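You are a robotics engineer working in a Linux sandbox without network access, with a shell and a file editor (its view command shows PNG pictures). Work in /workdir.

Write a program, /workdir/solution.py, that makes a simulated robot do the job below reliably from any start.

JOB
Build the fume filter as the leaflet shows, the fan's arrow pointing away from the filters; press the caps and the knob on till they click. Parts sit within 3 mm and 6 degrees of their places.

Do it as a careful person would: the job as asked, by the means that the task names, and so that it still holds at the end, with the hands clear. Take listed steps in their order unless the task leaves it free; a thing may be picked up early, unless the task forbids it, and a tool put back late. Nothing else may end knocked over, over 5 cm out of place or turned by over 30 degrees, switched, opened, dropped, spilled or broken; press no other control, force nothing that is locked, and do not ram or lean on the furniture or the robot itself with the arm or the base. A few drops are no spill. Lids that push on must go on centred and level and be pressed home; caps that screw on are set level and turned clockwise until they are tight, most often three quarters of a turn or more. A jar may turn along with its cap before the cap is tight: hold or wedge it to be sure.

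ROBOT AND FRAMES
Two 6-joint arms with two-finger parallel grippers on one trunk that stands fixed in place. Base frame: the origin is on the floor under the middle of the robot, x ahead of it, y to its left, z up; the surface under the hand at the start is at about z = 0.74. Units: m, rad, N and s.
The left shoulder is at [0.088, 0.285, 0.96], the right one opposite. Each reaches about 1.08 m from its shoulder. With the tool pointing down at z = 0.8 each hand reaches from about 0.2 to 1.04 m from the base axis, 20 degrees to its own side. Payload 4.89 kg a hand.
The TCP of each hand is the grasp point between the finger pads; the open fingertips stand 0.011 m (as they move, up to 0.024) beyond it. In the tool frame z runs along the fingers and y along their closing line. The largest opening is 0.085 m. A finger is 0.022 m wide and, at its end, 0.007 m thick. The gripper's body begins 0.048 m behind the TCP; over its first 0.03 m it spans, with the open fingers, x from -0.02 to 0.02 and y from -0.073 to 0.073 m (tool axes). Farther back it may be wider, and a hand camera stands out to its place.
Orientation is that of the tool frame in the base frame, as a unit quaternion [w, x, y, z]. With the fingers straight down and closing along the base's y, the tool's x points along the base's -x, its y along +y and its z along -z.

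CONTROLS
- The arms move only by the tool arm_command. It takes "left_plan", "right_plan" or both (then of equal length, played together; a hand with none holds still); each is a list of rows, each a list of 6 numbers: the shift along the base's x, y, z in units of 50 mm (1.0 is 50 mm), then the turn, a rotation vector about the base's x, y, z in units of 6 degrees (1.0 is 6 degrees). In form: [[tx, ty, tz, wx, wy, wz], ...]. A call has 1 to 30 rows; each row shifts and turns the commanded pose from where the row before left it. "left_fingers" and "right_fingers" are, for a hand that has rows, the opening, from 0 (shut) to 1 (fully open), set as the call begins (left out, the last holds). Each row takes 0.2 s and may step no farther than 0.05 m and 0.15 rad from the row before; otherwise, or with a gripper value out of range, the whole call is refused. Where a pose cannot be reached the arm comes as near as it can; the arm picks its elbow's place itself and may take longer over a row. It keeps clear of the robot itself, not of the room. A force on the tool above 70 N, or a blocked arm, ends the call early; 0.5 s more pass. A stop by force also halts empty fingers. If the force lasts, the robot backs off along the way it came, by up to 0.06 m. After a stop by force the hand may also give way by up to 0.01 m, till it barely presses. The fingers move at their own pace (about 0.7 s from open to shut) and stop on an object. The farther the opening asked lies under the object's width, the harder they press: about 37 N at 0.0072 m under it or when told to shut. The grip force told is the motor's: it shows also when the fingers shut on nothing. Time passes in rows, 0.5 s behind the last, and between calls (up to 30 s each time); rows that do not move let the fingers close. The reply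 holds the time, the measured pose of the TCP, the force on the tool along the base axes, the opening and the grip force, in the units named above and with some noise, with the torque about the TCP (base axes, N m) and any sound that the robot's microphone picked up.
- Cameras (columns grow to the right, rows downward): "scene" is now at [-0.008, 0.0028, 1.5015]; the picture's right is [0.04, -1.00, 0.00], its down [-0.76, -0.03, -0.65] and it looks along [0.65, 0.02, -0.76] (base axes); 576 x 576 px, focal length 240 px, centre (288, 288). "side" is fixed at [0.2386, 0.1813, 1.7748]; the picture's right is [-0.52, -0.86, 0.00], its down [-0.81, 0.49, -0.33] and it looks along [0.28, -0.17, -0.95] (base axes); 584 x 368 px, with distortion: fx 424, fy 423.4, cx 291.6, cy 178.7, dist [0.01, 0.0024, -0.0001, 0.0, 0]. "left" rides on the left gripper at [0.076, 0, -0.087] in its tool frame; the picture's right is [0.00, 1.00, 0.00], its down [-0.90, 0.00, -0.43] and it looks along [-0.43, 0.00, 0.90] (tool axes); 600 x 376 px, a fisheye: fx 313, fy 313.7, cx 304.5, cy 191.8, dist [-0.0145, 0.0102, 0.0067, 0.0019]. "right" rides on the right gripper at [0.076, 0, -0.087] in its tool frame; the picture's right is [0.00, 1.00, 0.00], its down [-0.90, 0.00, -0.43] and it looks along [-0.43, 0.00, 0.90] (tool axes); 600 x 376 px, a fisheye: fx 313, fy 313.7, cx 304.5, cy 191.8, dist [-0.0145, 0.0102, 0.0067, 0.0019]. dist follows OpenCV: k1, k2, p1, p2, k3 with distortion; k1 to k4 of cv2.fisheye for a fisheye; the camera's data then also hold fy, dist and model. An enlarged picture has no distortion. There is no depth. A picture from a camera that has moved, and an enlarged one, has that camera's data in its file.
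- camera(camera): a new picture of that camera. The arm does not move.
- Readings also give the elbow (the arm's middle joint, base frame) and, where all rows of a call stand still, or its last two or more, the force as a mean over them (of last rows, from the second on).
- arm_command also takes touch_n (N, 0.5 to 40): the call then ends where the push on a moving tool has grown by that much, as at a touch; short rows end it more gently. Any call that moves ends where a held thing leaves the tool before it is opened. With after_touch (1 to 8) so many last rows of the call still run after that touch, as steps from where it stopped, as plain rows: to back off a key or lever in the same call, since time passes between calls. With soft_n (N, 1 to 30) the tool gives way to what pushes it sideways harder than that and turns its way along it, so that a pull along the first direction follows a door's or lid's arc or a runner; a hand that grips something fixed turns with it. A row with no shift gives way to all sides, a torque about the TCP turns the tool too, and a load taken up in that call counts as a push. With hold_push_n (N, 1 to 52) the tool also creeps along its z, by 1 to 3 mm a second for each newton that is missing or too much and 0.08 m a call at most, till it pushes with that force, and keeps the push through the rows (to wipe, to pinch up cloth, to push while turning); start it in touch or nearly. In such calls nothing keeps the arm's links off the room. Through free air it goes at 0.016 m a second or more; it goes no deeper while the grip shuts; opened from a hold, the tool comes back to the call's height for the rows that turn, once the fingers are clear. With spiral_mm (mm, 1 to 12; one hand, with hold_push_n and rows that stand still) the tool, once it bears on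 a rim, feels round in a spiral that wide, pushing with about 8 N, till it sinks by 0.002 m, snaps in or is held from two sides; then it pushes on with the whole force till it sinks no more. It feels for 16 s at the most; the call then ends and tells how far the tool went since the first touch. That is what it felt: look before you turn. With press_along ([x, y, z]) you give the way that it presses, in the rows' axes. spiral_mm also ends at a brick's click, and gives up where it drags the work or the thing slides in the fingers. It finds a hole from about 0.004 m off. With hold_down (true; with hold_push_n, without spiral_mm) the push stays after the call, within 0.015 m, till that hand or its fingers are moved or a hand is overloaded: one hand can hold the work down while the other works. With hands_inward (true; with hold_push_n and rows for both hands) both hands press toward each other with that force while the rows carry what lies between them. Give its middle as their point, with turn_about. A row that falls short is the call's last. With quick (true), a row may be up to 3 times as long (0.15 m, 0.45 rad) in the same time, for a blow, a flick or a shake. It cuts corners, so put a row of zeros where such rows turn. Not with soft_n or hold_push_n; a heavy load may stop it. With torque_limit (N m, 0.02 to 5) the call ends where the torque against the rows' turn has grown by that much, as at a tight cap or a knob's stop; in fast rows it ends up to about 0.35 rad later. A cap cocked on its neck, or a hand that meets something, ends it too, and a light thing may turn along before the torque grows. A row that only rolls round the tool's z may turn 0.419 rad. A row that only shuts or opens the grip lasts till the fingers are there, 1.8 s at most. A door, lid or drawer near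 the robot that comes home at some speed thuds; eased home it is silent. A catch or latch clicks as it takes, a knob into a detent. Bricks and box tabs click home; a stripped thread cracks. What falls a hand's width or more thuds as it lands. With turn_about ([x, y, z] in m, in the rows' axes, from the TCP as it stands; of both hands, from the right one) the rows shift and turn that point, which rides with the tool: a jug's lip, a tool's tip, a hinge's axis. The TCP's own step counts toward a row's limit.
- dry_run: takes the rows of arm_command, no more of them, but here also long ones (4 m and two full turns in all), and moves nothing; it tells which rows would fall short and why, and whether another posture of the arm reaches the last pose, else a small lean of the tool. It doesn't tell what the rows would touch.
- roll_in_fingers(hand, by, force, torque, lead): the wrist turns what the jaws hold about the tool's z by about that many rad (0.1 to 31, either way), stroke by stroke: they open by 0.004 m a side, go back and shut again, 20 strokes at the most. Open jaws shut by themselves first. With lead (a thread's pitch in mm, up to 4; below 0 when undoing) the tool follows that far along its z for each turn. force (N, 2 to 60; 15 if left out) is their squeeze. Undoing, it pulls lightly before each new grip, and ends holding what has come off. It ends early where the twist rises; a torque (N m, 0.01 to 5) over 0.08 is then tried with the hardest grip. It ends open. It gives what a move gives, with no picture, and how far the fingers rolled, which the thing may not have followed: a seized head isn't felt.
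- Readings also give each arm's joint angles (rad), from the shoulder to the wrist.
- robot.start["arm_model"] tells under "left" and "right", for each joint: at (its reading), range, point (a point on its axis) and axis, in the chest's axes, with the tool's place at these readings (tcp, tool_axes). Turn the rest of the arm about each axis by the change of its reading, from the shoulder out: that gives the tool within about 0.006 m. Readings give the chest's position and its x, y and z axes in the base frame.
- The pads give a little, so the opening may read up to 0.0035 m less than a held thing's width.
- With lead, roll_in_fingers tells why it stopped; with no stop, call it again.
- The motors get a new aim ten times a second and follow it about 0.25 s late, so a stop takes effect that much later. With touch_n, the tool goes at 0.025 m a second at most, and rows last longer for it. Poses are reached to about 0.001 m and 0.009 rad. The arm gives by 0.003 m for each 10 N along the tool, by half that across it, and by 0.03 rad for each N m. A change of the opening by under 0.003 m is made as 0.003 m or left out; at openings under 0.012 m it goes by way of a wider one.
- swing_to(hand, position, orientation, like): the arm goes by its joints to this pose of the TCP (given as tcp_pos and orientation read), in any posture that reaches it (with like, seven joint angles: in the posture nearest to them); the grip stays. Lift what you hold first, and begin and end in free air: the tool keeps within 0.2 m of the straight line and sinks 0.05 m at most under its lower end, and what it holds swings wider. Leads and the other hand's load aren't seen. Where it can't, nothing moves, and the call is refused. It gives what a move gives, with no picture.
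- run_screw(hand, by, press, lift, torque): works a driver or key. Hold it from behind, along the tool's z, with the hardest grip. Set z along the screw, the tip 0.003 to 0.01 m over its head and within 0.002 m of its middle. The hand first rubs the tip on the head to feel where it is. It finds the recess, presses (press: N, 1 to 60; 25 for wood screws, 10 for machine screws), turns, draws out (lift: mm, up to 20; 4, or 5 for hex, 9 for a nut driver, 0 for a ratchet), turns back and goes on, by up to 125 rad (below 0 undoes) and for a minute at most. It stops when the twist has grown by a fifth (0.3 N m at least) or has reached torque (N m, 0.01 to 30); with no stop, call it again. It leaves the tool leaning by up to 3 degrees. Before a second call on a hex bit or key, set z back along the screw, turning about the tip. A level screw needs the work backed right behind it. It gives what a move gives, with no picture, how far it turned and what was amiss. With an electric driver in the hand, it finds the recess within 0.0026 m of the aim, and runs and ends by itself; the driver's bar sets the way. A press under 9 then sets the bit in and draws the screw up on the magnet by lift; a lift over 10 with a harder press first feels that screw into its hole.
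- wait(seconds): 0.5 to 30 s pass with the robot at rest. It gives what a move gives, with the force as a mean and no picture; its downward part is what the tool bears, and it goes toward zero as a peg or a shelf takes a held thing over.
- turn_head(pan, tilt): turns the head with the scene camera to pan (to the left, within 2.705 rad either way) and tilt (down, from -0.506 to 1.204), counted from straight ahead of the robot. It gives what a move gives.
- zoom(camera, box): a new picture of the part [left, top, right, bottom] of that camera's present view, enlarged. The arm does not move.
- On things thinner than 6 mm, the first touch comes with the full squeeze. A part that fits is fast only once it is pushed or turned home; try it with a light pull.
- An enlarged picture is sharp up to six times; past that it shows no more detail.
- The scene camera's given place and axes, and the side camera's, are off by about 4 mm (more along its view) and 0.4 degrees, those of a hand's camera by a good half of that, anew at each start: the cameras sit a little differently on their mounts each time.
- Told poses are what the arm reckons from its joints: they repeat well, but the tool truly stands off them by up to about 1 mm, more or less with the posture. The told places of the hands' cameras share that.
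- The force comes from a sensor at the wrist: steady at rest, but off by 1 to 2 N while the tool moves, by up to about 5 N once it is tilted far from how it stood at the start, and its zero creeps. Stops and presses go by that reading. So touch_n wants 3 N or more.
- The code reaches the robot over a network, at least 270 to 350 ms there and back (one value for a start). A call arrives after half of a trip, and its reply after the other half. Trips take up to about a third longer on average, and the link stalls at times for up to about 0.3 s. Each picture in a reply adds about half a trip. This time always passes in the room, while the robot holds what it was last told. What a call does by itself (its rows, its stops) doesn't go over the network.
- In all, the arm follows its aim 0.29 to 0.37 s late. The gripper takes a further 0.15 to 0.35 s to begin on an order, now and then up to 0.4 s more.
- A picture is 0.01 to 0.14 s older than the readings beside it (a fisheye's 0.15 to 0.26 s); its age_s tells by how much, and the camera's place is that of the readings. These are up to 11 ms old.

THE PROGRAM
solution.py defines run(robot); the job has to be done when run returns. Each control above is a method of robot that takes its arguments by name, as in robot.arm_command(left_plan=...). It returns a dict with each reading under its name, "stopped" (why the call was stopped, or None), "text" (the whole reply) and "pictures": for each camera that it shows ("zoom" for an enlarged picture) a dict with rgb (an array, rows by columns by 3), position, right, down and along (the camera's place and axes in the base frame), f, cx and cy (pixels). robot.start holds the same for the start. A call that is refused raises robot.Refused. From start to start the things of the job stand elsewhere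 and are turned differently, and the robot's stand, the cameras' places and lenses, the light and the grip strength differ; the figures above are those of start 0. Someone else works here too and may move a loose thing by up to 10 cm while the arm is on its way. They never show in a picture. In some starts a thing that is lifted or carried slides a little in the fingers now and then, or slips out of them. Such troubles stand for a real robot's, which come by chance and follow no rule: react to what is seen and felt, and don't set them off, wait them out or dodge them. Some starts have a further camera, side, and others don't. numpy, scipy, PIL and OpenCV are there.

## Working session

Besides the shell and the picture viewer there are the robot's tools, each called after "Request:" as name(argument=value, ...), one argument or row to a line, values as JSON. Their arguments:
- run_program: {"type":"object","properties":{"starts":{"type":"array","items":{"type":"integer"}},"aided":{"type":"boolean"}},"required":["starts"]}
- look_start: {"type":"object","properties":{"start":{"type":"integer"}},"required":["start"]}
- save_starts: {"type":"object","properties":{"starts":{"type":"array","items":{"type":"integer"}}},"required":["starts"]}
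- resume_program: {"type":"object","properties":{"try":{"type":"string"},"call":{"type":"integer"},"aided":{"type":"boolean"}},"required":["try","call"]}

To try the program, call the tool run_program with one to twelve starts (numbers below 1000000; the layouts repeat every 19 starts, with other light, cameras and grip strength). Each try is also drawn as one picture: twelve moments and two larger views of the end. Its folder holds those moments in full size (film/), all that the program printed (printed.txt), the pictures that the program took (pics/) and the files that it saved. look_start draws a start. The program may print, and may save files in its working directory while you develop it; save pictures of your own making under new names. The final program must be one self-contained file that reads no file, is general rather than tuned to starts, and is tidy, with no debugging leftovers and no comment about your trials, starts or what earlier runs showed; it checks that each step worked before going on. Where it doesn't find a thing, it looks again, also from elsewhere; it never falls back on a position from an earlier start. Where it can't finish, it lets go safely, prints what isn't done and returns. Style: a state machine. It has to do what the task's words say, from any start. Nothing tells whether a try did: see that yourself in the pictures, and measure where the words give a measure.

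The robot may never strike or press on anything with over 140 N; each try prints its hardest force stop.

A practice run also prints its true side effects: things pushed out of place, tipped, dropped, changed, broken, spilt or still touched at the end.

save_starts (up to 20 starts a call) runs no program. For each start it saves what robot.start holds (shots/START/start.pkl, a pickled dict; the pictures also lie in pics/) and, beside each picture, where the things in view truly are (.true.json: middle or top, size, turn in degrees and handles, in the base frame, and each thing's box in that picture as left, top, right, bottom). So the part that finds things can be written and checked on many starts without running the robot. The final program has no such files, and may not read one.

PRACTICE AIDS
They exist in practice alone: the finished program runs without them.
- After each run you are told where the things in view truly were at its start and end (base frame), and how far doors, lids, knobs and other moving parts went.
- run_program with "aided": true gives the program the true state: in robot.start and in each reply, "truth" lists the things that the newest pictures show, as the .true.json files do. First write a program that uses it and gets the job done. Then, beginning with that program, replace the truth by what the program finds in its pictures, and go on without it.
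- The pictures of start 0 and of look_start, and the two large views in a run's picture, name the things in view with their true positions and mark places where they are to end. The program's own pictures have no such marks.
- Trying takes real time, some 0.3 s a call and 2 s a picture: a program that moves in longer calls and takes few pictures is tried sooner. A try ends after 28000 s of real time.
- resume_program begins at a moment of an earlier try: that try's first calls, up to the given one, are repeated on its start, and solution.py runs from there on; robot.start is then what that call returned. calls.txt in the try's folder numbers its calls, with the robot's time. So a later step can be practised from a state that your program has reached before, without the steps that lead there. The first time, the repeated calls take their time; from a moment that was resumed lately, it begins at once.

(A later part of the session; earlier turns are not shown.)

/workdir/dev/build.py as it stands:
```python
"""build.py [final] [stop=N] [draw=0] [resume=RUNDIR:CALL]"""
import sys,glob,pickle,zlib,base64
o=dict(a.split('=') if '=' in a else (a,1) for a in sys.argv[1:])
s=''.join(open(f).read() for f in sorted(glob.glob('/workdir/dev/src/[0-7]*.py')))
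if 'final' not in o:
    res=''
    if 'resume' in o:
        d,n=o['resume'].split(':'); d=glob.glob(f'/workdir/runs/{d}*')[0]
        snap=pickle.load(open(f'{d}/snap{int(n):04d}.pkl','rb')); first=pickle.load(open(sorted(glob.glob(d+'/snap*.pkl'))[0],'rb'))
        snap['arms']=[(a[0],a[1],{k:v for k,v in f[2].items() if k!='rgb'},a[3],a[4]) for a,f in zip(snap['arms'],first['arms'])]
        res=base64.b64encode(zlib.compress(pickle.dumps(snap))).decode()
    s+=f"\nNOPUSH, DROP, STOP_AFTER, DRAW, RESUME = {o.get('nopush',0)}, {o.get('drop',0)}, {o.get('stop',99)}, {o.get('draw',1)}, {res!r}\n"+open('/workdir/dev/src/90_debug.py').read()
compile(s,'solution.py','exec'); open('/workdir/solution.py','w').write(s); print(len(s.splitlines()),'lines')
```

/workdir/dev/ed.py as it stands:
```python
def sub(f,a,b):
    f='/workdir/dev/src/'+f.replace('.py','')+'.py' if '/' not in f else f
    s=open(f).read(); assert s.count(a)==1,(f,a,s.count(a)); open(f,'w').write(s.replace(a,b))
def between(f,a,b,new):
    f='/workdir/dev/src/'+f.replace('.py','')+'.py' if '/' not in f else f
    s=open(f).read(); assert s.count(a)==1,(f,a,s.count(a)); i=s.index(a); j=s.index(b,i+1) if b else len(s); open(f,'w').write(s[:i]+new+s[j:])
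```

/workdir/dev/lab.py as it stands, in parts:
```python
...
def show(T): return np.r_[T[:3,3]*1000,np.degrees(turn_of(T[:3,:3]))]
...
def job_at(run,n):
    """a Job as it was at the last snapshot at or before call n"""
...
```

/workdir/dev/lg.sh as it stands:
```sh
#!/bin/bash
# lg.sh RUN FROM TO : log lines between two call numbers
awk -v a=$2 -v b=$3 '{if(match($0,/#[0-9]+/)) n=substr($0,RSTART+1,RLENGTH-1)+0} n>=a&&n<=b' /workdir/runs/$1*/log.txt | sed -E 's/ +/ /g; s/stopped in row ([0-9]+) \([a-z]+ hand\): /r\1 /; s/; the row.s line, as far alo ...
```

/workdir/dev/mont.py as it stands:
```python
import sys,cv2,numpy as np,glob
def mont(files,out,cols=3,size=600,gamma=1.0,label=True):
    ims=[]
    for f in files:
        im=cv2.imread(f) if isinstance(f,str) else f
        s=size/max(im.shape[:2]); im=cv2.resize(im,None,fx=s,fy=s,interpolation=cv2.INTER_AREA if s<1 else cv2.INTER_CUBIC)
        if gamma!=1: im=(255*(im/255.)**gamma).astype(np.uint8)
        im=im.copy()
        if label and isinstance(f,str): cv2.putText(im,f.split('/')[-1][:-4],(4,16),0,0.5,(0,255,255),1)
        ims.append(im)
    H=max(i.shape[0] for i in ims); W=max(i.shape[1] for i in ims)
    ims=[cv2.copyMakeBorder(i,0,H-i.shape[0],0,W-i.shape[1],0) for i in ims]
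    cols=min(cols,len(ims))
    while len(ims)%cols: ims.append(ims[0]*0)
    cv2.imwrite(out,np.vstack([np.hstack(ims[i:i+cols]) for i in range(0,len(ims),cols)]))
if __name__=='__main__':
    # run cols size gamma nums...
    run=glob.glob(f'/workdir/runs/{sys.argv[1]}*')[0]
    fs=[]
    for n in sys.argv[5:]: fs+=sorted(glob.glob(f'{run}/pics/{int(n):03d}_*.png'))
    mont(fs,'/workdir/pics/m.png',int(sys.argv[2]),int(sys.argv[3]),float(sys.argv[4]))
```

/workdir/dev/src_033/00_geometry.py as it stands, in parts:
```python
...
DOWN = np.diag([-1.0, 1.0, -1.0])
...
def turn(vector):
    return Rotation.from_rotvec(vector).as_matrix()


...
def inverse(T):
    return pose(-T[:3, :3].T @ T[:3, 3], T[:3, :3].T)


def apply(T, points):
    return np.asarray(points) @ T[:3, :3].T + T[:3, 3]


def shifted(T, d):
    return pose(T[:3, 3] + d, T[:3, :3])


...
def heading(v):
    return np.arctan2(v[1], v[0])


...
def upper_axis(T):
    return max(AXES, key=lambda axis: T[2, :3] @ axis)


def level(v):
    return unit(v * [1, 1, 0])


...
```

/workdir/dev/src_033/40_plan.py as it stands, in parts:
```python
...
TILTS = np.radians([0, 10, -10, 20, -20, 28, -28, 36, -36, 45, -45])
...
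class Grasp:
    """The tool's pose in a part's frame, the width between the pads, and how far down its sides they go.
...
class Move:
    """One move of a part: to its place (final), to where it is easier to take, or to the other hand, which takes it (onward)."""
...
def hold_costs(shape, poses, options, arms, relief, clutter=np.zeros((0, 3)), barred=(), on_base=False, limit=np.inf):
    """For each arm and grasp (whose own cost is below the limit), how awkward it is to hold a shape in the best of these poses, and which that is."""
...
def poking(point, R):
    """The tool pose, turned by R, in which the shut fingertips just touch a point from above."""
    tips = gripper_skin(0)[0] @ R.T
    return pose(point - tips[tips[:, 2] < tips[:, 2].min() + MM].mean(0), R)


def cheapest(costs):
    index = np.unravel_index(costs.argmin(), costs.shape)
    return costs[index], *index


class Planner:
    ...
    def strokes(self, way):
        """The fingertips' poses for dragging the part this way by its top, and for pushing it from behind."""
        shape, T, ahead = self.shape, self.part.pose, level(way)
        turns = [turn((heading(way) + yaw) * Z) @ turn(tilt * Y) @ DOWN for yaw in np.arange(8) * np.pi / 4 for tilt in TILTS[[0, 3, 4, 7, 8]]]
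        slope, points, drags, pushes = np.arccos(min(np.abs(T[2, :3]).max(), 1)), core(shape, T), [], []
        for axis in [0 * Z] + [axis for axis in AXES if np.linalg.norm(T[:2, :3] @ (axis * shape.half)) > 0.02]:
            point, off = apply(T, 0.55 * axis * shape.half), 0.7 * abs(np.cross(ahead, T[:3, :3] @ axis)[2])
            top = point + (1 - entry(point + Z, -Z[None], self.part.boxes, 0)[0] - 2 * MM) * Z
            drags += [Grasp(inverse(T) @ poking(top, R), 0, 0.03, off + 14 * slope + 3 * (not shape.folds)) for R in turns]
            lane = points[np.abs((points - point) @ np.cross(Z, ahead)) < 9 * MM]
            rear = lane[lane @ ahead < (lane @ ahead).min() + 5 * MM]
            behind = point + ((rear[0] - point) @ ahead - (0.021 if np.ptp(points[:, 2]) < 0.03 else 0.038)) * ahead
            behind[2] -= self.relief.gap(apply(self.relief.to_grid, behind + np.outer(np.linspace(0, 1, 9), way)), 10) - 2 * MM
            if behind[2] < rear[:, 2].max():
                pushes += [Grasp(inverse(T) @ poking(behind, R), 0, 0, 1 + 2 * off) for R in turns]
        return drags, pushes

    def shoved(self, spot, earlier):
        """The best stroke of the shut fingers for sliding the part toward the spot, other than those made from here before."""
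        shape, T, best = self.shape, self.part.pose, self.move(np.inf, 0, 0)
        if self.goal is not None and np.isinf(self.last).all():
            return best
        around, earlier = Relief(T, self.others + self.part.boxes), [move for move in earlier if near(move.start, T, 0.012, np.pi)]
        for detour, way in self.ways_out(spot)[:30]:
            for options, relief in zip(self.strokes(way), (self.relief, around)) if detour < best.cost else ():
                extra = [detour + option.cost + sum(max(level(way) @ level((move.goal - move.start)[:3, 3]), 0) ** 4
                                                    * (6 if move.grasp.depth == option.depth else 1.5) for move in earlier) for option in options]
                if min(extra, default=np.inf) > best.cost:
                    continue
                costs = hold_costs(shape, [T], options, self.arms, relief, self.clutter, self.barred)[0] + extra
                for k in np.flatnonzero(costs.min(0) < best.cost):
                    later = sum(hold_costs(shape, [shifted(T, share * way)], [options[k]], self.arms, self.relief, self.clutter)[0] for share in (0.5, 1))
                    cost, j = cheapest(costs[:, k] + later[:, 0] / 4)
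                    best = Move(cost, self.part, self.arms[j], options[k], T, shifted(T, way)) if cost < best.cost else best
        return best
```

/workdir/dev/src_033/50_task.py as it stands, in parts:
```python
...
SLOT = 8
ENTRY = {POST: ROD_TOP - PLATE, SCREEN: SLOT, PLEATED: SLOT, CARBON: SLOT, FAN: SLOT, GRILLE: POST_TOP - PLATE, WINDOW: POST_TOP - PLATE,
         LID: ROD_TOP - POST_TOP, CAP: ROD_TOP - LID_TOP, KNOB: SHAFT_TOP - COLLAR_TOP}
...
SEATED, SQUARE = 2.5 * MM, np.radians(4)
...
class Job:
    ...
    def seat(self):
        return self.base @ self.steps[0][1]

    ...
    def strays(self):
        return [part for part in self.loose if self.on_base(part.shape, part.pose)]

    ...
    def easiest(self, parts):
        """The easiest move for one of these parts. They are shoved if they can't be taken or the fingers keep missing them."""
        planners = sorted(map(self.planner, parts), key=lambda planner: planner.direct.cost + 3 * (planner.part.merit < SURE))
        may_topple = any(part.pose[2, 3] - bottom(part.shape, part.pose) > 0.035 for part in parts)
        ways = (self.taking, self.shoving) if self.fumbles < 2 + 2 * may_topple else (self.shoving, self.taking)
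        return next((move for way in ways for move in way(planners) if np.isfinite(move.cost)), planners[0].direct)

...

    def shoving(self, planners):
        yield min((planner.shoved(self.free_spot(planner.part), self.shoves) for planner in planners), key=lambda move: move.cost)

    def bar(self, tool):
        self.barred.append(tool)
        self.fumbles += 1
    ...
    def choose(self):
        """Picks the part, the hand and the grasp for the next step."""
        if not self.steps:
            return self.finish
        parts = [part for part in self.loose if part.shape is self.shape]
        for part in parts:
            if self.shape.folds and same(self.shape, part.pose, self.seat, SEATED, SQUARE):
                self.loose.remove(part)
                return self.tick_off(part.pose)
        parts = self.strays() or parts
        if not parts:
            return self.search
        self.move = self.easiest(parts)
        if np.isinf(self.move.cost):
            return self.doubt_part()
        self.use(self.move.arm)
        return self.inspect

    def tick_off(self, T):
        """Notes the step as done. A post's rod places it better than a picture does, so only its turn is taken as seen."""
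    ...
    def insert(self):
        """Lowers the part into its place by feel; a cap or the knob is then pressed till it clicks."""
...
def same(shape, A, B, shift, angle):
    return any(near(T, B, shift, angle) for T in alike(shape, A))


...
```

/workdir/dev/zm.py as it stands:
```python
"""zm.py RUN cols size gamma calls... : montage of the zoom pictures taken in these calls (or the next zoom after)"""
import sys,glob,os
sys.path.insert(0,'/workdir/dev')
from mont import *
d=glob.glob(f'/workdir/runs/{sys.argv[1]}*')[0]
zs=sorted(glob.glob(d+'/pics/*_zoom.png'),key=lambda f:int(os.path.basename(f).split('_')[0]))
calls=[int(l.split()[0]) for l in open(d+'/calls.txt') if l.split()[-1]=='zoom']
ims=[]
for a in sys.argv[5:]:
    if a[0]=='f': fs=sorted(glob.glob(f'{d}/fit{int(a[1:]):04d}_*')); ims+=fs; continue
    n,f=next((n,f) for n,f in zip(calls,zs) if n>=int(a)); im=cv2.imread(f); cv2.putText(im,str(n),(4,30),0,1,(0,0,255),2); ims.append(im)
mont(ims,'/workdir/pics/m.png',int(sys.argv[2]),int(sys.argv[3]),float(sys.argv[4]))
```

```bash
cd /workdir; python3 dev/sum.py 034 | grep -E "^034|INJ|RECOVER|PRESS|DRAG|PUSH" | cut -c1-420
```

```text
034_start247 19 built #587 1370s cpu132 snaps 5
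   3 post #133: a.84 r0 INJ RECOVER#143height 123.0 at [ 589. 123. 917. 0. 0. 93.] SEARCH#146 a.82 l43 h-0.1 c.76
   14 cap #451: a.94 a.18 l0 slid(0.26>0.76 x-1 z-6 r0) h2.4 c.73 PRESS#479 snap c.71
034_start248 10 built #663 2641s cpu1248 snaps 0
   4 screen #156: a.96 l0 INJ RECOVER#174height 21.0 at [668. 105. 813. 0. 0. -5.] c.96
   5 filter #181: a.94 l0 INJ RECOVER#191height 123.0 at [ 708. 110. 915. 0. 0. 3.] SEARCH#194 a.99 l6 h-0.4 c.97
   10 screen #369: a.94 l2>(side) SEARCH#380 a.18 l0DRAG(side) SHOVE#391 SEARCH#393 a.86 l0DRAG(side) SHOVE#404 SEARCH#406 a.98 l20PUSH(side) SHOVE#417 SEARCH#420 a.99 l20PUSH(side) SHOVE#430 SEARCH#433 a.87 l0DRAG a.78 r0DRAG a.88 l0DRAG a.89 l0DRAG SHOVE#465 SEARCH#467 a.75 l20DRAG SHOVE#482 SEARCH#484 a.86 l20DRAG SHOVE#495 SEARCH#497 a.49 SEARCH#505 a.88 l0DRAG a.91 l0DRAG SHOVE#523 SEARCH#525 a.66 l0>(side) SEAR
   11 window #348: a.99 r10 INJ RECOVER#359height 123.1 at [ 740. 111. 915. 132. 122. 0.] SEARCH#362
034_start249 19 built #626 1516s cpu139 snaps 5
   0 post #0: a.85 r0 INJ RECOVER#59height 116.5 at [ 843. -110. 909. 0. 0. 92.] SEARCH#62 a.83 r0 h0.5 c.75
   2 post #121: a.84 r0 INJ RECOVER#131height 122.7 at [ 741. -281. 916. 0. 0. 96.] SEARCH#134 a.68 r10H HAND_OVER#148 slid(0.77>0.84 x0 z20 r0) h0.1 c.78
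034_start251 19 built #683 1728s cpu152 snaps 5
   2 post #104: a.84 r0 INJ RECOVER#125height 99.3 at [676. -76. 892. 0. 0. 94.] c.80
   12 window #386: a.82 r0 RECOVER#396height 123.1 at [ 684. -242. 915. -0. 0. 179.] SEARCH#399 a.78 r0 h21.0 c.82
   14 cap #459: a.83 a.16 l0 INJ RECOVER#470height 35.6 at [647. 49. 883. -0. -0. -22.] SEARCH#473 a.87 a.17 r0 snap h0.9 c.73
   17 cap #574: a.79 a.16 l0 a.83 a.15 l45> INJ RECOVER#591height -60.5 at [ 564. 117. 787. 20. 5. 176.] SEARCH#594 a.98 a.19 l0 snap h0.7 c.78
034_start252 19 built #627 1535s cpu165 snaps 5
   1 post #73: a.82 r10 INJ RECOVER#83height 123.3 at [ 842. -36. 916. -118. -136. 0.] SEARCH#86 a.85 r10 h0.6 c.79
   7 cassette #249: a.95 l0 INJ RECOVER#259height 123.1 at [ 733. -46. 915. 0. 0. -171.] SEARCH#262 a.98 l0 h-0.1 c.96
   14 cap #471: a.01 a.19 l10 INJ snap h1.6 c.78
   16 cap #528: a.82 a.16 l0 INJ RECOVER#538height 34.9 at [679. -2. 882. 0. 0. -27.] SEARCH#541 a.89 a.16 l10 snap h1.0 c.76
034_start255 19 built #578 1324s cpu123 snaps 5
   7 cassette #228: a.93 l0 INJ RECOVER#244height 20.8 at [702. -15. 813. 0. 0. 86.] c.95
   15 cap #451: a.89 a.18 l0 INJ RECOVER#461height 34.7 at [764. 43. 881. 0. 0. -21.] SEARCH#464 a.93 a.18 l10 snap h0.4 c.80
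034_start257 19 built #554 1331s cpu109 snaps 5
   2 post #99: a.83 r0 INJ RECOVER#115height 107.9 at [657. -55. 901. -0. -0. 91.] c.80
   5 filter #172: a.94 l9 INJ slid(0.50>0.93 x0 z10 r-0) h-0.2 c.97
034_start258 19 built #568 1368s cpu111 snaps 5
034_start259 19 built #584 1416s cpu126 snaps 5
   14 cap #409: a.80 a.16 l0 INJ RECOVER#420height 35.4 at [678. 64. 882. -0. 0. -56.] SEARCH#423 a.85 a.18 r1 snap h0.1 c.69
034_start260 19 built #1088 3140s cpu647 snaps 5
   0 post #0: a.82 r0 INJ RECOVER#56height 123.6 at [ 773. 51. 917. -5. -180. 0.] SEARCH#59 a.57 r2H HAND_OVER#74 slid(0.57>0.69 x0 z17 r0) slid(0.41>0.57 x3 z2 r2) slid(0.57>0.73 x-2 z5 r-1) MISS 111.3 h-0.5 c.79
   2 post #144: a.84 r0 thud RECOVER#152height 123.6 at [666. 6. 916. -0. 1. 86.] SEARCH#155 a.86 r0H HAND_OVER#170 slid(0.76>0.83 x-0 z21 r-0) thud, thud RECOVER#184height 124.6 at [651. 43. 917. 40. 174. -9.] SEARCH#187 a.84 r0 h0.8 c.82
   3 post #219: a.64 l0H HAND_OVER#227 INJ RECOVER#230height 141.6 at [512. -13. 934. 34. -42. 81.] SEARCH#233 a.71 r0H HAND_OVER#247 h-1.9 c.80
   6 cassette #332: a.94 l0 RECOVER#339height 37.9 at [694. 207. 830. -0. 0. 90.] SEARCH#342 a.94 l0 h-0.3 c.97
   7 cassette #373: a.96 l0 RECOVER#380height 37.2 at [558. 378. 829. 0. -0. 90.] SEARCH#383 a.95 l0DRAG SHOVE#395 SEARCH#397 a.92 l0PUSH SHOVE#407 SEARCH#410 a.95 l0DRAG SHOVE#421 SEARCH#423 a.96 l0DRAG SHOVE#434 SEARCH#436 a.94 l0DRAG SHOVE#447 SEARCH#449 a.95 l0DRAG SHOVE#461 SEARCH#463 a.97 l0DRAG SHOVE#475 SEARCH#477 a.95 l0PUSH SHOVE#487 SEARCH#490 a.94 l0DRAG SHOVE#501 SEARCH#503 a.95 l0DRAG SHOVE#514 SEARCH#5
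   8 fan #632: a.95 l45> a.72 l45> RECOVER#655height 30.4 at [ 506. -46. 822. -30. -110. 110.] SEARCH#658 a.49 SEARCH#668 a.65 l45> slid(0.58>0.76 x-4 z2 r2) a.94 r0 h-0.5 c.94
   10 grille #743: a.93 l0 thud RECOVER#751height 123.0 at [ 609. 73. 915. 0. 0. 89.] SEARCH#754 a.92 l7H HAND_OVER#769 slid(0.75>0.96 x2 z-3 r-3) RECOVER#796height 41.2 at [ 691. -146. 833. 131. 123. -0.] c.99
   18 knob #1032: a.88 a.11 l20 INJ RECOVER#1046height 39.9 at [ 599. -110. 811. 0. -0. -18.] c.39 SEARCH#1053 a.87 a.14 r16 snap h0.8 c.59
034_start262 19 built #740 1965s cpu272 snaps 5
   0 post #0: a.86 l0 INJ RECOVER#55height 123.5 at [726. 27. 916. 0. -0. 81.] SEARCH#58 a.83 l0 h-0.3 c.83
   2 post #118: a.82 r10 RECOVER#136height 44.0 at [ 684. 197. 836. -11. -180. 0.] c.80
   6 cassette #230: a.93 l0 INJ RECOVER#240height 123.7 at [ 740. 95. 915. 0. 1. 83.] SEARCH#243 a.95 l0 slid(0.66>0.94 x-0 z4 r-0) h-0.4 c.96
   7 cassette #271: a.94 l0DRAG SHOVE#276 SEARCH#278 a.94 l0PUSH SHOVE#288 SEARCH#291 a.96 l0DRAG SHOVE#302 SEARCH#304 a.93 l0PUSH SHOVE#314 SEARCH#317 a.93 l0DRAG SHOVE#328 SEARCH#330 a.94 l0DRAG SHOVE#341 SEARCH#343 a.95 l0PUSH SHOVE#353 SEARCH#356 a.81 l15H HAND_OVER#369 slid(0.74>0.95 x-0 z3 r1) h0.2 c.96
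   10 grille #454: a.89 l0 INJ RECOVER#464height 123.0 at [727. -10. 915. 0. -0. 83.] SEARCH#467 a.85 r20H HAND_OVER#481 h1.5 c.91
   11 window #512: a.97 r0 INJ RECOVER#541height 96.9 at [769. 84. 890. -0. 0. 173.] c.77
   14 cap #608: a.99 a.19 l0 INJ RECOVER#626height 19.9 at [782. 184. 867. 0. -0. 173.] c.51 PRESS#633 snap c.72
034_start263 19 built #626 1506s cpu137 snaps 5
   12 window #374: a.79 r0 INJ RECOVER#394height 101.4 at [ 692. 86. 894. 0. 0. 97.] c.75
   15 cap #474: a.93 a.18 l0 INJ RECOVER#487height 38.3 at [791. 98. 885. -0. -0. -8.] c.74 PRESS#494 snap c.76
```

```bash
cd /workdir; dev/lg.sh 034_start248 359 560 200 | grep -vE "^ #[0-9]+ [0-9]+s [lr] [0-9]+r (fingers=1.0 )?\[|settled|^choose|^inspect|^search" | cut -c1-190 | head -90; python3 dev/zm.py 034_start248 3 500 0.8 364 366 368 370 439 459
```

```text
recover [11 side window] #359 838s cpu 108 height 123.1 at [ 740. 111. 915. 132. 122. 0.]
 #360 848s r 5r fingers=0.15 [ 723.5 111.9 961.3] F [ 0.2 -0.8 0.6] o 12.9 
 stock [ 740. 111. 915.] new: dust screen 0.74 [661, 107, 792, 0, -10, -4] | side window 0.92 [743, 147, 836, 67, -71, 67] gone: [] moved: []
 fit#371 side window s=4 q=0.75 [ 3. -0.14 -0.01 1.55 0.32 0. ]
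 merit=0.94
approach [10 dust screen] #371 895s cpu 131 left cost 3.0 final False tilt 2 of side window way [-0.187, 0.034] at [746. 147. 836. 68. -72. 66.]
 #374 904s l 10r touch_n=5 [ 732.1 147. 847.9] F [-0.4 0.7 1. ] o 85.1 
grip [10 dust screen] #374 904s cpu 131 
 #375 905s l 5r fingers=0.0 [ 733.1 144.2 860.1] F [-2.7 -5.4 23.8] o 24.4 r1 the held thing left the tool; the commanded pose is now the measured one 
 stock [ 746. 147. 836.] new: side window 0.98 [742, 198, 750, -68, 80, 57] gone: [] moved: []
 fit#388 side window s=4 q=0.94 [-0.05 -0.24 0.57 0.19 -0.11 0.04]
 merit=1.18
approach [10 dust screen] #388 959s cpu 167 left cost 3.3 final Drag tilt 0 of side window way [0.012, 0.022] at [742. 198. 750. -68. 80. 57.]
 #389 964s l 7r fingers=0.0 [ 741.9 197.9 870.8] F [ 0. 0.5 -0.1] o 0.0 
 #390 970s l 25r touch_n=5 [ 742.5 197.9 778.3] F [ 0.2 0.6 1.2] o 0.0 r25 TOUCH 
shove [10 dust screen] #391 971s cpu 167 
 #392 975s l 16r _push_n=5 s_along=[ 0 0 -1] touch_n=10 [ 755.2 219.3 774.6] F [-1.9 0.1 2.5] o 0.0 
 stock [ 754. 219. 750.] new: side window 1.00 [744, 203, 749, 58, -66, 68] | cap 0.71 [676, 318, 756, 0, 0, 0] gone: [] moved: []
 fit#401 side window s=4 q=0.69 [-0.24 -0.07 0.37 0.02 0.05 -0.03]
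 merit=0.86
approach [10 dust screen] #401 1027s cpu 202 left cost 3.3 final Drag tilt 0 of side window way [-0.048, 0.013] at [744. 203. 749. 58. -66. 68.]
 #402 1033s l 7r fingers=0.0 [ 744.2 202.8 869.1] F [ 0.1 0.7 0.8] o 0.0 
 #403 1038s l 25r touch_n=5 [ 745. 203.1 777.4] F [ 0.3 0.3 0.9] o 0.0 r25 TOUCH 
shove [10 dust screen] #404 1040s cpu 202 
 #405 1044s l 16r _push_n=5 s_along=[ 0 0 -1] touch_n=10 [ 697.5 215.9 775.8] F [ 3.8 0.8 5.7] o 0.0 
 stock [ 696. 216. 749.] new: side window 0.93 [717, 208, 748, -79, -73, -68] | cap 0.73 [641, 383, 756, 0, 0, 0] gone: [] moved: []
 fit#414 side window s=4 q=0.78 [-0.42 0.36 0.25 -0.23 0.2 -0.02]
 merit=0.98
approach [10 dust screen] #414 1091s cpu 241 left cost 3.0 final Push tilt 20 of side window way [-0.025, 0.0] at [716. 209. 749. -79. -73. -68.]
 #415 1096s l 8r fingers=0.0 [ 827.8 208.5 870.3] F [-0.3 0. 0.2] o 0.0 
 #417 1105s l 27r touch_n=5 [ 827. 208.4 767.4] F [-0.6 0.3 -0.5] o 0.0 
shove [10 dust screen] #417 1105s cpu 241 
 #418 1108s l 9r touch_n=6 [ 797.4 208.2 768.2] F [ 2.7 1.3 2.4] o 0.0 
 stock [ 691. 209. 749.] new: side window 0.94 [696, 209, 749, -72, 78, 62] gone: [] moved: [('knob', [-1, 2, 0, 0, 0, 0])]
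 fit#428 side window s=4 q=0.79 [-0.26 0.36 0.36 -0.13 0.26 -0.13]
 merit=0.99
approach [10 dust screen] #428 1158s cpu 273 left cost 3.2 final Push tilt 20 of side window way [-0.05, 0.0] at [696. 210. 749. -72. 78. 62.]
 #429 1163s l 8r fingers=0.0 [ 807.3 213.5 869.9] F [-0.2 -0.2 0.1] o 0.0 
 #430 1170s l 27r touch_n=5 [ 807. 213.7 768.2] F [-0.4 0.1 0.4] o 0.0 
shove [10 dust screen] #430 1170s cpu 273 
 #431 1174s l 15r touch_n=6 [ 752.6 213.5 768.3] F [ 1.2 0.3 1.8] o 0.0 
 stock [ 646. 210. 749.] new: gone: [] moved: [('knob', [-1, 2, 0, 0, 0, 0]), ('cap', [-2, 3, 0, 0, 0, 0]), ('cap', [-1, 3, 0, 0, 0, 0])]
 fit#441 dust screen s=4 q=0.87 [-0.42 -0.63 -0.38 -0.04 0.84 -0.19]
 merit=0.87
approach [10 dust screen] #441 1223s cpu 321 left cost 7.8 final Drag tilt 0 of dust screen way [0.013, 0.048] at [661. 106. 791. -1. -9. -4.]
 #442 1245s l 7r fingers=0.0 [ 661.5 106.5 880. ] F [-0.2 1.1 0.9] o 0.0 
 #443 1247s l 10r touch_n=5 [ 661.3 106.2 856.1] F [ 0. 0.3 1.1] o 0.0 r8 TOUCH 
 fit#448 dust screen s=4 q=0.78 [-1.39 1.16 -0.36 -0.01 -1. -0.02]
 merit=0.78
approach [10 dust screen] #448 1279s cpu 358 right cost 9.1 final Drag tilt 0 of dust screen way [0.013, 0.048] at [660. 108. 791. -1. -10. -4.]
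 #449 1302s r 9r fingers=0.0 [ 658.1 84.7 876.1] F [ 0.8 -1. 1.5] o 0.0 
 #451 1306s r 10r touch_n=5 [ 657.9 83.5 855.8] F [ 0.3 -1.1 2.2] o 0.0 r7 TOUCH 
 fit#456 dust screen s=4 q=0.88 [ 1.24 -0.5 0.23 0.36 1.06 0.26]
 merit=0.88
approach [10 dust screen] #456 1339s cpu 397 left cost 8.1 final Drag tilt 0 of dust screen way [0.0, -0.05] at [661. 107. 791. -0. -9. -4.]
 #457 1364s l 17r fingers=0.0 [ 662.7 130.5 879.2] F [ 0.8 0.7 0.3] o 0.0 
 #458 1367s l 10r touch_n=5 [ 663.4 130.5 856.2] F [ 0.8 0.2 1.3] o 0.0 r9 TOUCH 
 fit#462 dust screen s=4 q=0.89 [-0.61 -0.59 0.08 -0.33 0.87 -0.23]
 merit=0.89
approach [10 dust screen] #462 1394s cpu 439 left cost 8.4 final Drag tilt 0 of dust screen way [0.0, -0.05] at [660. 107. 791. -1. -8. -4.]
 #463 1419s l 7r fingers=0.0 [ 661.8 129.7 882.8] F [ 0.6 0.7 0. ] o 0.0 
 #464 1422s l 10r touch_n=5 [ 662.8 129.5 856.1] F [-0.2 0.6 1. ] o 0.0 r9 TOUCH 
shove [10 dust screen] #465 1423s cpu 439 
 #466 1426s l 16r _push_n=5 s_along=[ 0 0 -1] touch_n=10 [ 661.6 110.8 856. ] F [-0.4 0.1 1.1] o 0.0 r11 TOUCH 
 stock [ 660. 57. 791.] new: dust screen 0.76 [655, 108, 792, 0, 0, -4] | side window 0.49 [599, 185, 843, 71, 66, 66] gone: [] moved: []
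 fit#477 dust screen s=4 q=0.75 [-0.14 -0.9 -0.86 -0.74 -0.31 -0.45]
 merit=0.75
approach [10 dust screen] #477 1480s cpu 473 left cost 2.5 final Drag tilt 20 of dust screen way [-0.048, 0.013] at [655. 107. 792. 0. 0. -4.]
 #478 1494s l 7r fingers=0.0 [ 652.8 84.6 891.2] F [ 0.3 1.5 0.4] o 0.0 
 #481 1502s l 10r touch_n=5 [ 652.1 83.9 858.2] F [ 0.5 1.4 1.1] o 0.0 r10 TOUCH 
shove [10 dust screen] #482 1503s cpu 473 
 #483 1506s l 16r _push_n=5 s_along=[ 0 0 -1] touch_n=10 [ 640.2 87.6 858. ] F [ 0.6 1.3 0.9] o 0.0 r9 TOUCH 
 stock [ 606. 120. 792.] new: dust screen 0.94 [657, 108, 791, 0, -4, -4] gone: ['side window'] moved: []
 fit#492 dust screen s=4 q=0.86 [ 0.19 0.26 -0.12 0.32 -0.03 0.1 ]
 merit=0.86
approach [10 dust screen] #492 1554s cpu 523 left cost 8.2 final Drag tilt 20 of dust screen way [0.0, 0.05] at [658. 108. 791. 0. -4. -4.]
 #493 1577s l 7r fingers=0.0 [ 655.1 84. 889.9] F [ 0.6 0.6 0. ] o 0.0 
 #494 1580s l 10r touch_n=5 [ 655.3 84. 858.1] F [ 0.3 1.7 0.8] o 0.0 r10 TOUCH 
shove [10 dust screen] #495 1581s cpu 523 
 #496 1584s l 16r _push_n=5 s_along=[ 0 0 -1] touch_n=10 [ 656.2 91.6 857.9] F [ 0.6 1.6 0.3] o 0.0 r8 TOUCH 
 stock [ 658. 158. 791.] new: dust screen 0.81 [655, 108, 792, 0, 0, 176] gone: [] moved: []
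 fit#505 dust screen s=4 q=0.53 [ 3.37 -0.04 -0.53 0.4 -0.12 -0.13]
 merit=0.49
 stock [ 655. 108. 792.] new: dust screen 0.83 [661, 107, 792, 0, -10, -4] gone: [] moved: []
 fit#513 dust screen s=4 q=0.88 [-0.14 0.1 -0.5 0.13 0.67 0.05]
 merit=0.88
approach [10 dust screen] #513 1678s cpu 622 left cost 12.6 final Drag tilt 0 of dust screen way [0.025, 0.043] at [661. 107. 791. -0. -9. -4.]
 #514 1700s l 7r fingers=0.0 [ 661.7 130.9 880.1] F [ 0. 0.7 0.2] o 0.0 
 #516 1705s l 10r touch_n=5 [ 663.1 130.8 856.1] F [-0.1 0.7 2. ] o 0.0 r8 TOUCH 
 fit#520 dust screen s=4 q=0.91 [-0.67 0.31 0.08 0.21 0.77 0.04]
```

View /workdir/pics/m.png

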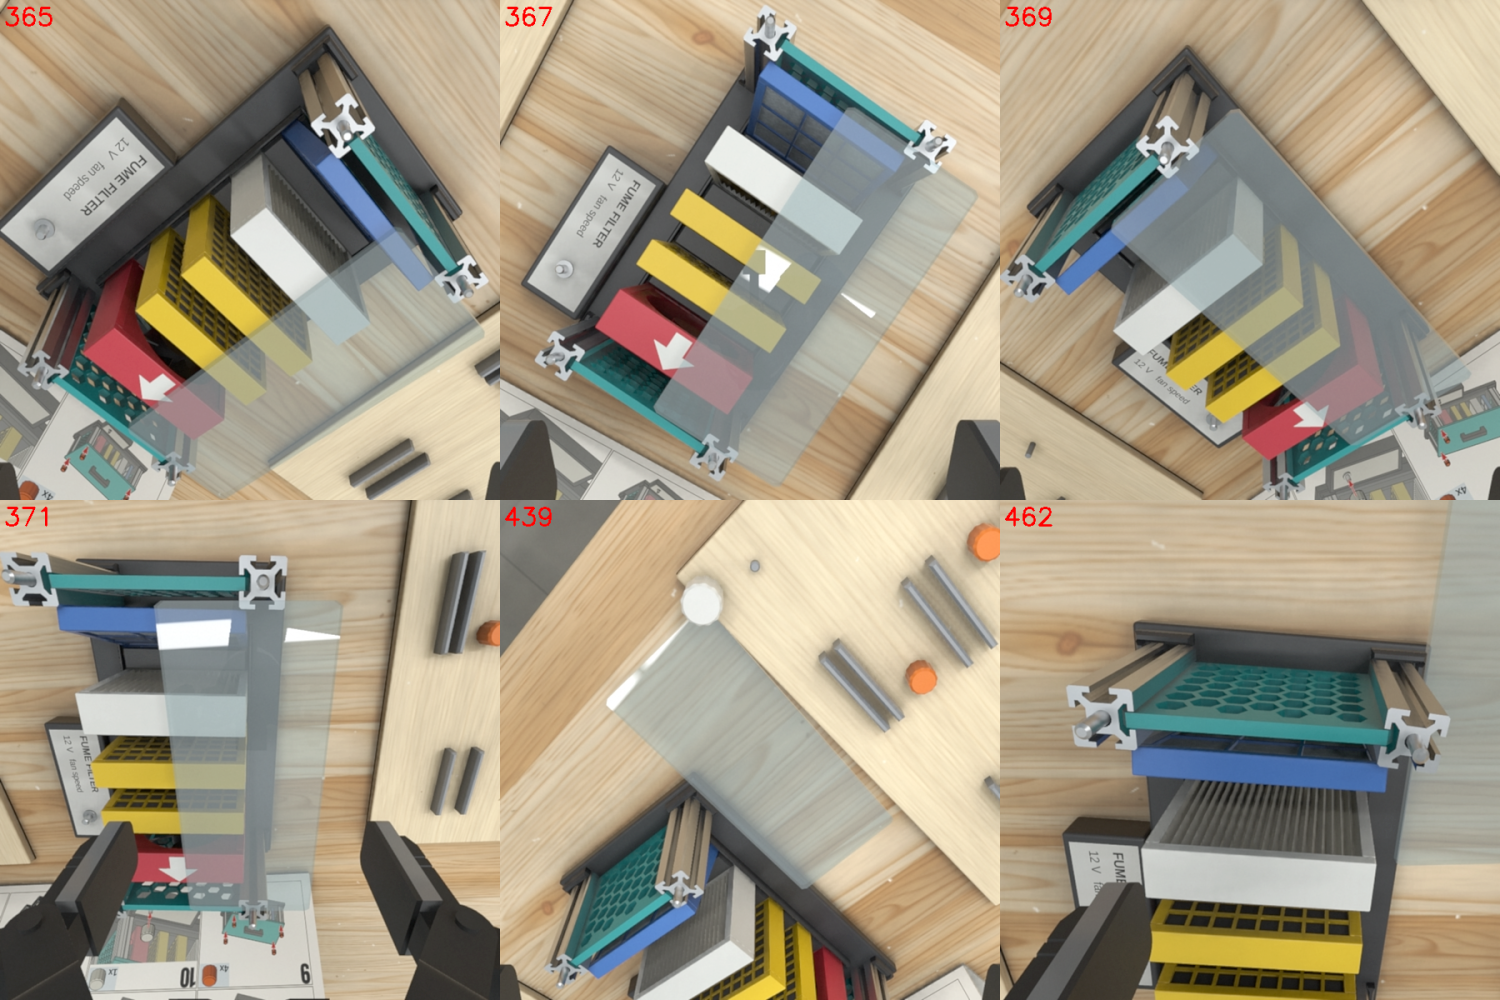

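```bash
cd /workdir/dev; cat > /tmp/e2.py <<'EOF'
from ed import *
sub('40_plan','''def cheapest(costs):''','''def stroking_turns(way):
    """How the tool may be turned for a stroke of its fingertips."""
    yaws = heading(way) + np.arange(8) * np.pi / 4
    return [turn(yaw * Z) @ turn(tilt * Y) @ DOWN for yaw in yaws for tilt in np.radians([0, 20, -20, 36, -36])]


def cheapest(costs):''')
sub('40_plan','''        shape, T, ahead = self.shape, self.part.pose, level(way)
        turns = [turn((heading(way) + yaw) * Z) @ turn(tilt * Y) @ DOWN for yaw in np.arange(8) * np.pi / 4 for tilt in TILTS[[0, 3, 4, 7, 8]]]
''','''        shape, T, ahead, turns = self.shape, self.part.pose, level(way), stroking_turns(way)
''')
sub('40_plan','''    def shoved(self, spot, earlier):''','''    def righted(self, seat):
        """The stroke that drags the top of a part that leans in its slot back over its seat."""
        T = self.part.pose
        top = apply(T, self.shape.half[2] * upper_axis(T))
        way = (seat[:3, 3] - top) * [1, 1, 0]
        options = [Grasp(inverse(T) @ poking(top, R), 0, 0.03, 0) for R in stroking_turns(way)]
        cost, j, k = cheapest(hold_costs(self.shape, [T], options, self.arms, self.relief, barred=self.barred)[0])
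        return Move(cost, self.part, self.arms[j], options[k], T, shifted(T, way))

    def shoved(self, spot, earlier):''')
sub('50_task','''    def shoving(self, planners):
''','''    def shoving(self, planners):
        for planner, (shape, at) in itertools.product(planners, self.steps):
            if planner.shape is shape and ENTRY[shape] == SLOT and same(shape, planner.part.pose, self.base @ at, 0.012, 0.3):
                yield planner.righted(self.base @ at)
''')
sub('50_task','''        parts = [part for part in self.loose if part.shape is self.shape]
        for part in parts:
            if self.shape.folds and same(self.shape, part.pose, self.seat, SEATED, SQUARE):
                self.loose.remove(part)
                return self.tick_off(part.pose)
        parts = self.strays() or parts
''','''        for part, (i, (shape, at)) in itertools.product(self.loose, enumerate(self.steps)):
            if part.shape is shape and shape.folds and same(shape, part.pose, self.base @ at, SEATED, SQUARE):
                self.loose.remove(part)
                self.steps.insert(0, self.steps.pop(i))
                return self.tick_off(part.pose)
        parts = self.strays() or [part for part in self.loose if part.shape is self.shape]
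''')
EOF
PYTHONPATH=. python3 /tmp/e2.py; ls ../runs/034_start248/snap04*; cat > t35.py <<'EOF'
from lab import *
import time
job=job_at(sys.argv[1],int(sys.argv[2]))
print([ (p.shape.name,show(p.pose).round()) for p in job.strays()])
t=time.time(); m=job.easiest(job.strays()); print(time.time()-t,m.cost,m.arm.name,m.part.shape.name,m.grasp.width,m.grasp.depth,show(m.start@m.grasp.tool),(m.goal-m.start)[:3,3]*1000)
EOF
./py t35.py 034_start248 440; ls ../runs/023_start209/snap* | tr '\n' ' ' | sed 's#../runs/023_start209/##g'
```

```text
../runs/034_start248/snap0406.pkl
../runs/034_start248/snap0412.pkl
../runs/034_start248/snap0420.pkl
../runs/034_start248/snap0426.pkl
../runs/034_start248/snap0433.pkl
../runs/034_start248/snap0439.pkl
../runs/034_start248/snap0445.pkl
../runs/034_start248/snap0453.pkl
../runs/034_start248/snap0460.pkl
../runs/034_start248/snap0467.pkl
../runs/034_start248/snap0474.pkl
../runs/034_start248/snap0484.pkl
../runs/034_start248/snap0490.pkl
../runs/034_start248/snap0497.pkl
[('dust screen', array([661., 107., 792.,  -0., -10.,  -4.]))]
13.689320802688599 0.10962421920631589 right dust screen 0 0.03 [ 654.31  107.63  855.32 -119.68  134.45    0.  ] [13.65 -1.59  0.  ]
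snap0046.pkl snap0075.pkl snap0103.pkl snap0129.pkl snap0154.pkl snap0183.pkl snap0221.pkl snap0253.pkl snap0278.pkl snap0295.pkl snap0303.pkl snap0310.pkl snap0316.pkl snap0323.pkl snap0329.pkl snap0336.pkl snap0342.pkl snap0349.pkl snap0355.pkl snap0362.pkl snap0368.pkl snap0371.pkl snap0380.pkl snap0386.pkl snap0393.pkl snap0399.pkl snap0406.pkl snap0412.pkl snap0419.pkl snap0425.pkl snap0432.pkl snap0438.pkl snap0445.pkl snap0451.pkl snap0454.pkl snap0462.pkl snap0468.pkl snap0471.pkl snap0479.pkl snap0485.pkl snap0493.pkl snap0500.pkl snap0507.pkl snap0514.pkl snap0520.pkl snap0528.pkl snap0534.pkl snap0540.pkl snap0549.pkl snap0555.pkl snap0562.pkl snap0571.pkl snap0581.pkl snap0589.pkl 
```

```bash
cd /workdir; dev/lg.sh 023_start209 286 330 200 | grep -E "stock|approach|recover|INJ" | cut -c1-330; cd dev; ./py t35.py 023_start209 303; cd ..; grep -n "^439 \|^440 \|^438 " runs/034_start248/calls.txt; python3 dev/build.py resume=034_start248:439 stop=12
```

```text
 INJECT align 3
recover [8 fan] #292 721s cpu 98 height 30.5 at [606. -42. 822. -0. -0. -87.]
 stock [606. -42. 822.] new: fan 0.80 [615, -26, 798, -19, -11, -86] | carbon cassette 0.82 [623, 2, 792, -5, -6, -87] gone: [] moved: []
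approach [7 carbon cassette] #305 787s cpu 133 right cost 5.3 final Drag tilt 0 of fan way [0.013, -0.048] at [615. -26. 797. -19. -11. -87.]
 stock [628. -74. 797.] new: fan 0.83 [619, -39, 795, -4, 4, -87] gone: [] moved: [('carbon cassette', [0, -5, -3, 7, 0, 0])]
approach [7 carbon cassette] #318 836s cpu 151 right cost 1.0 final Drag tilt 0 of carbon cassette way [0.048, 0.013] at [624. -3. 789. -0. -0. -87.]
 stock [ 673. 10. 789.] new: carbon cassette 0.88 [623, -3, 789, 0, 0, -87] gone: [] moved: []
[('fan', array([615., -26., 798., -19., -11., -86.])), ('carbon cassette', array([623.,   2., 792.,  -5.,  -6., -87.]))]
7.118722677230835 1.295813252646922 left carbon cassette 0 0.03 [ 622.6     7.87  858.12 -109.7  -121.95  -19.34] [ 1.03 -9.69  0.  ]
438:438 1190.2 s arm_command
439:439 1190.5 s zoom
440:440 1222.8 s arm_command
2259 lines
```

Request:
resume_program(
  try="034_start248",
  call=439,
)

```text
start 248: the program ran to its end; ended at 1325 s after 46 calls; force stops 0; side effects: none; picture: runs/035_start248/film.png
truly, at the start (base frame, m): filter base middle [0.736, 0.079, 0.794], turned -4.0 degrees; slotted post middle [0.729, -0.124, 0.79], turned -99.0 degrees; slotted post middle [0.729, -0.184, 0.79], turned -92.0 degrees; slotted post middle [0.729, -0.244, 0.79], turned -85.0 degrees; slotted post middle [0.729, -0.304, 0.79], turned -78.0 degrees; side window middle [0.787, -0.214, 0.789], turned 0.0 degrees; end grille middle [0.657, 0.29, 0.789], turned -91.0 degrees; side window middle [0.837, -0.214, 0.789], turned 0.0 degrees; end grille middle [0.794, 0.484, 0.789], turned -91.0 degrees; dust screen middle [0.657, 0.35, 0.789], turned -91.0 degrees; pleated filter middle [0.831, 0.437, 0.789], turned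 -91.0 degrees; carbon cassette middle [0.659, 0.49, 0.789], turned -91.0 degrees; carbon cassette middle [0.792, 0.319, 0.789], turned -91.0 degrees; filter fan middle [0.658, 0.42, 0.789], turned 89.0 degrees; filter lid middle [0.602, -0.324, 0.763], turned 98.0 degrees; rod cap middle [0.728, 0.458, 0.756], turned 33.0 degrees
truly, at the end (base frame, m): filter base middle [0.736, 0.079, 0.794], turned -4.0 degrees; slotted post middle [0.841, 0.144, 0.793], turned -95.0 degrees; slotted post middle [0.642, 0.158, 0.793], turned -96.0 degrees; slotted post middle [0.834, 0.044, 0.793], turned -94.0 degrees; slotted post middle [0.634, 0.059, 0.793], turned -94.0 degrees; side window middle [0.65, 0.213, 0.749], turned 86.0 degrees; end grille middle [0.838, 0.094, 0.792], turned 176.0 degrees; side window middle [0.741, 0.151, 0.792], turned -94.0 degrees; end grille middle [0.638, 0.108, 0.792], turned 176.0 degrees; dust screen middle [0.667, 0.106, 0.792], turned 176.0 degrees; pleated filter middle [0.698, 0.105, 0.792], turned 176.0 degrees; carbon cassette middle [0.765, 0.099, 0.792], turned 176.0 degrees; carbon cassette middle [0.733, 0.101, 0.792], turned 176.0 degrees; filter fan middle [0.801, 0.096, 0.792], turned -4.0 degrees; filter lid middle [0.602, -0.324, 0.763], turned 98.0 degrees; rod cap middle [0.728, 0.46, 0.756], turned 33.0 degrees
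Not done: side window, lid, cap, cap, cap, cap, knob
end t=1324 calls=485 pics=13 cpu=32
```

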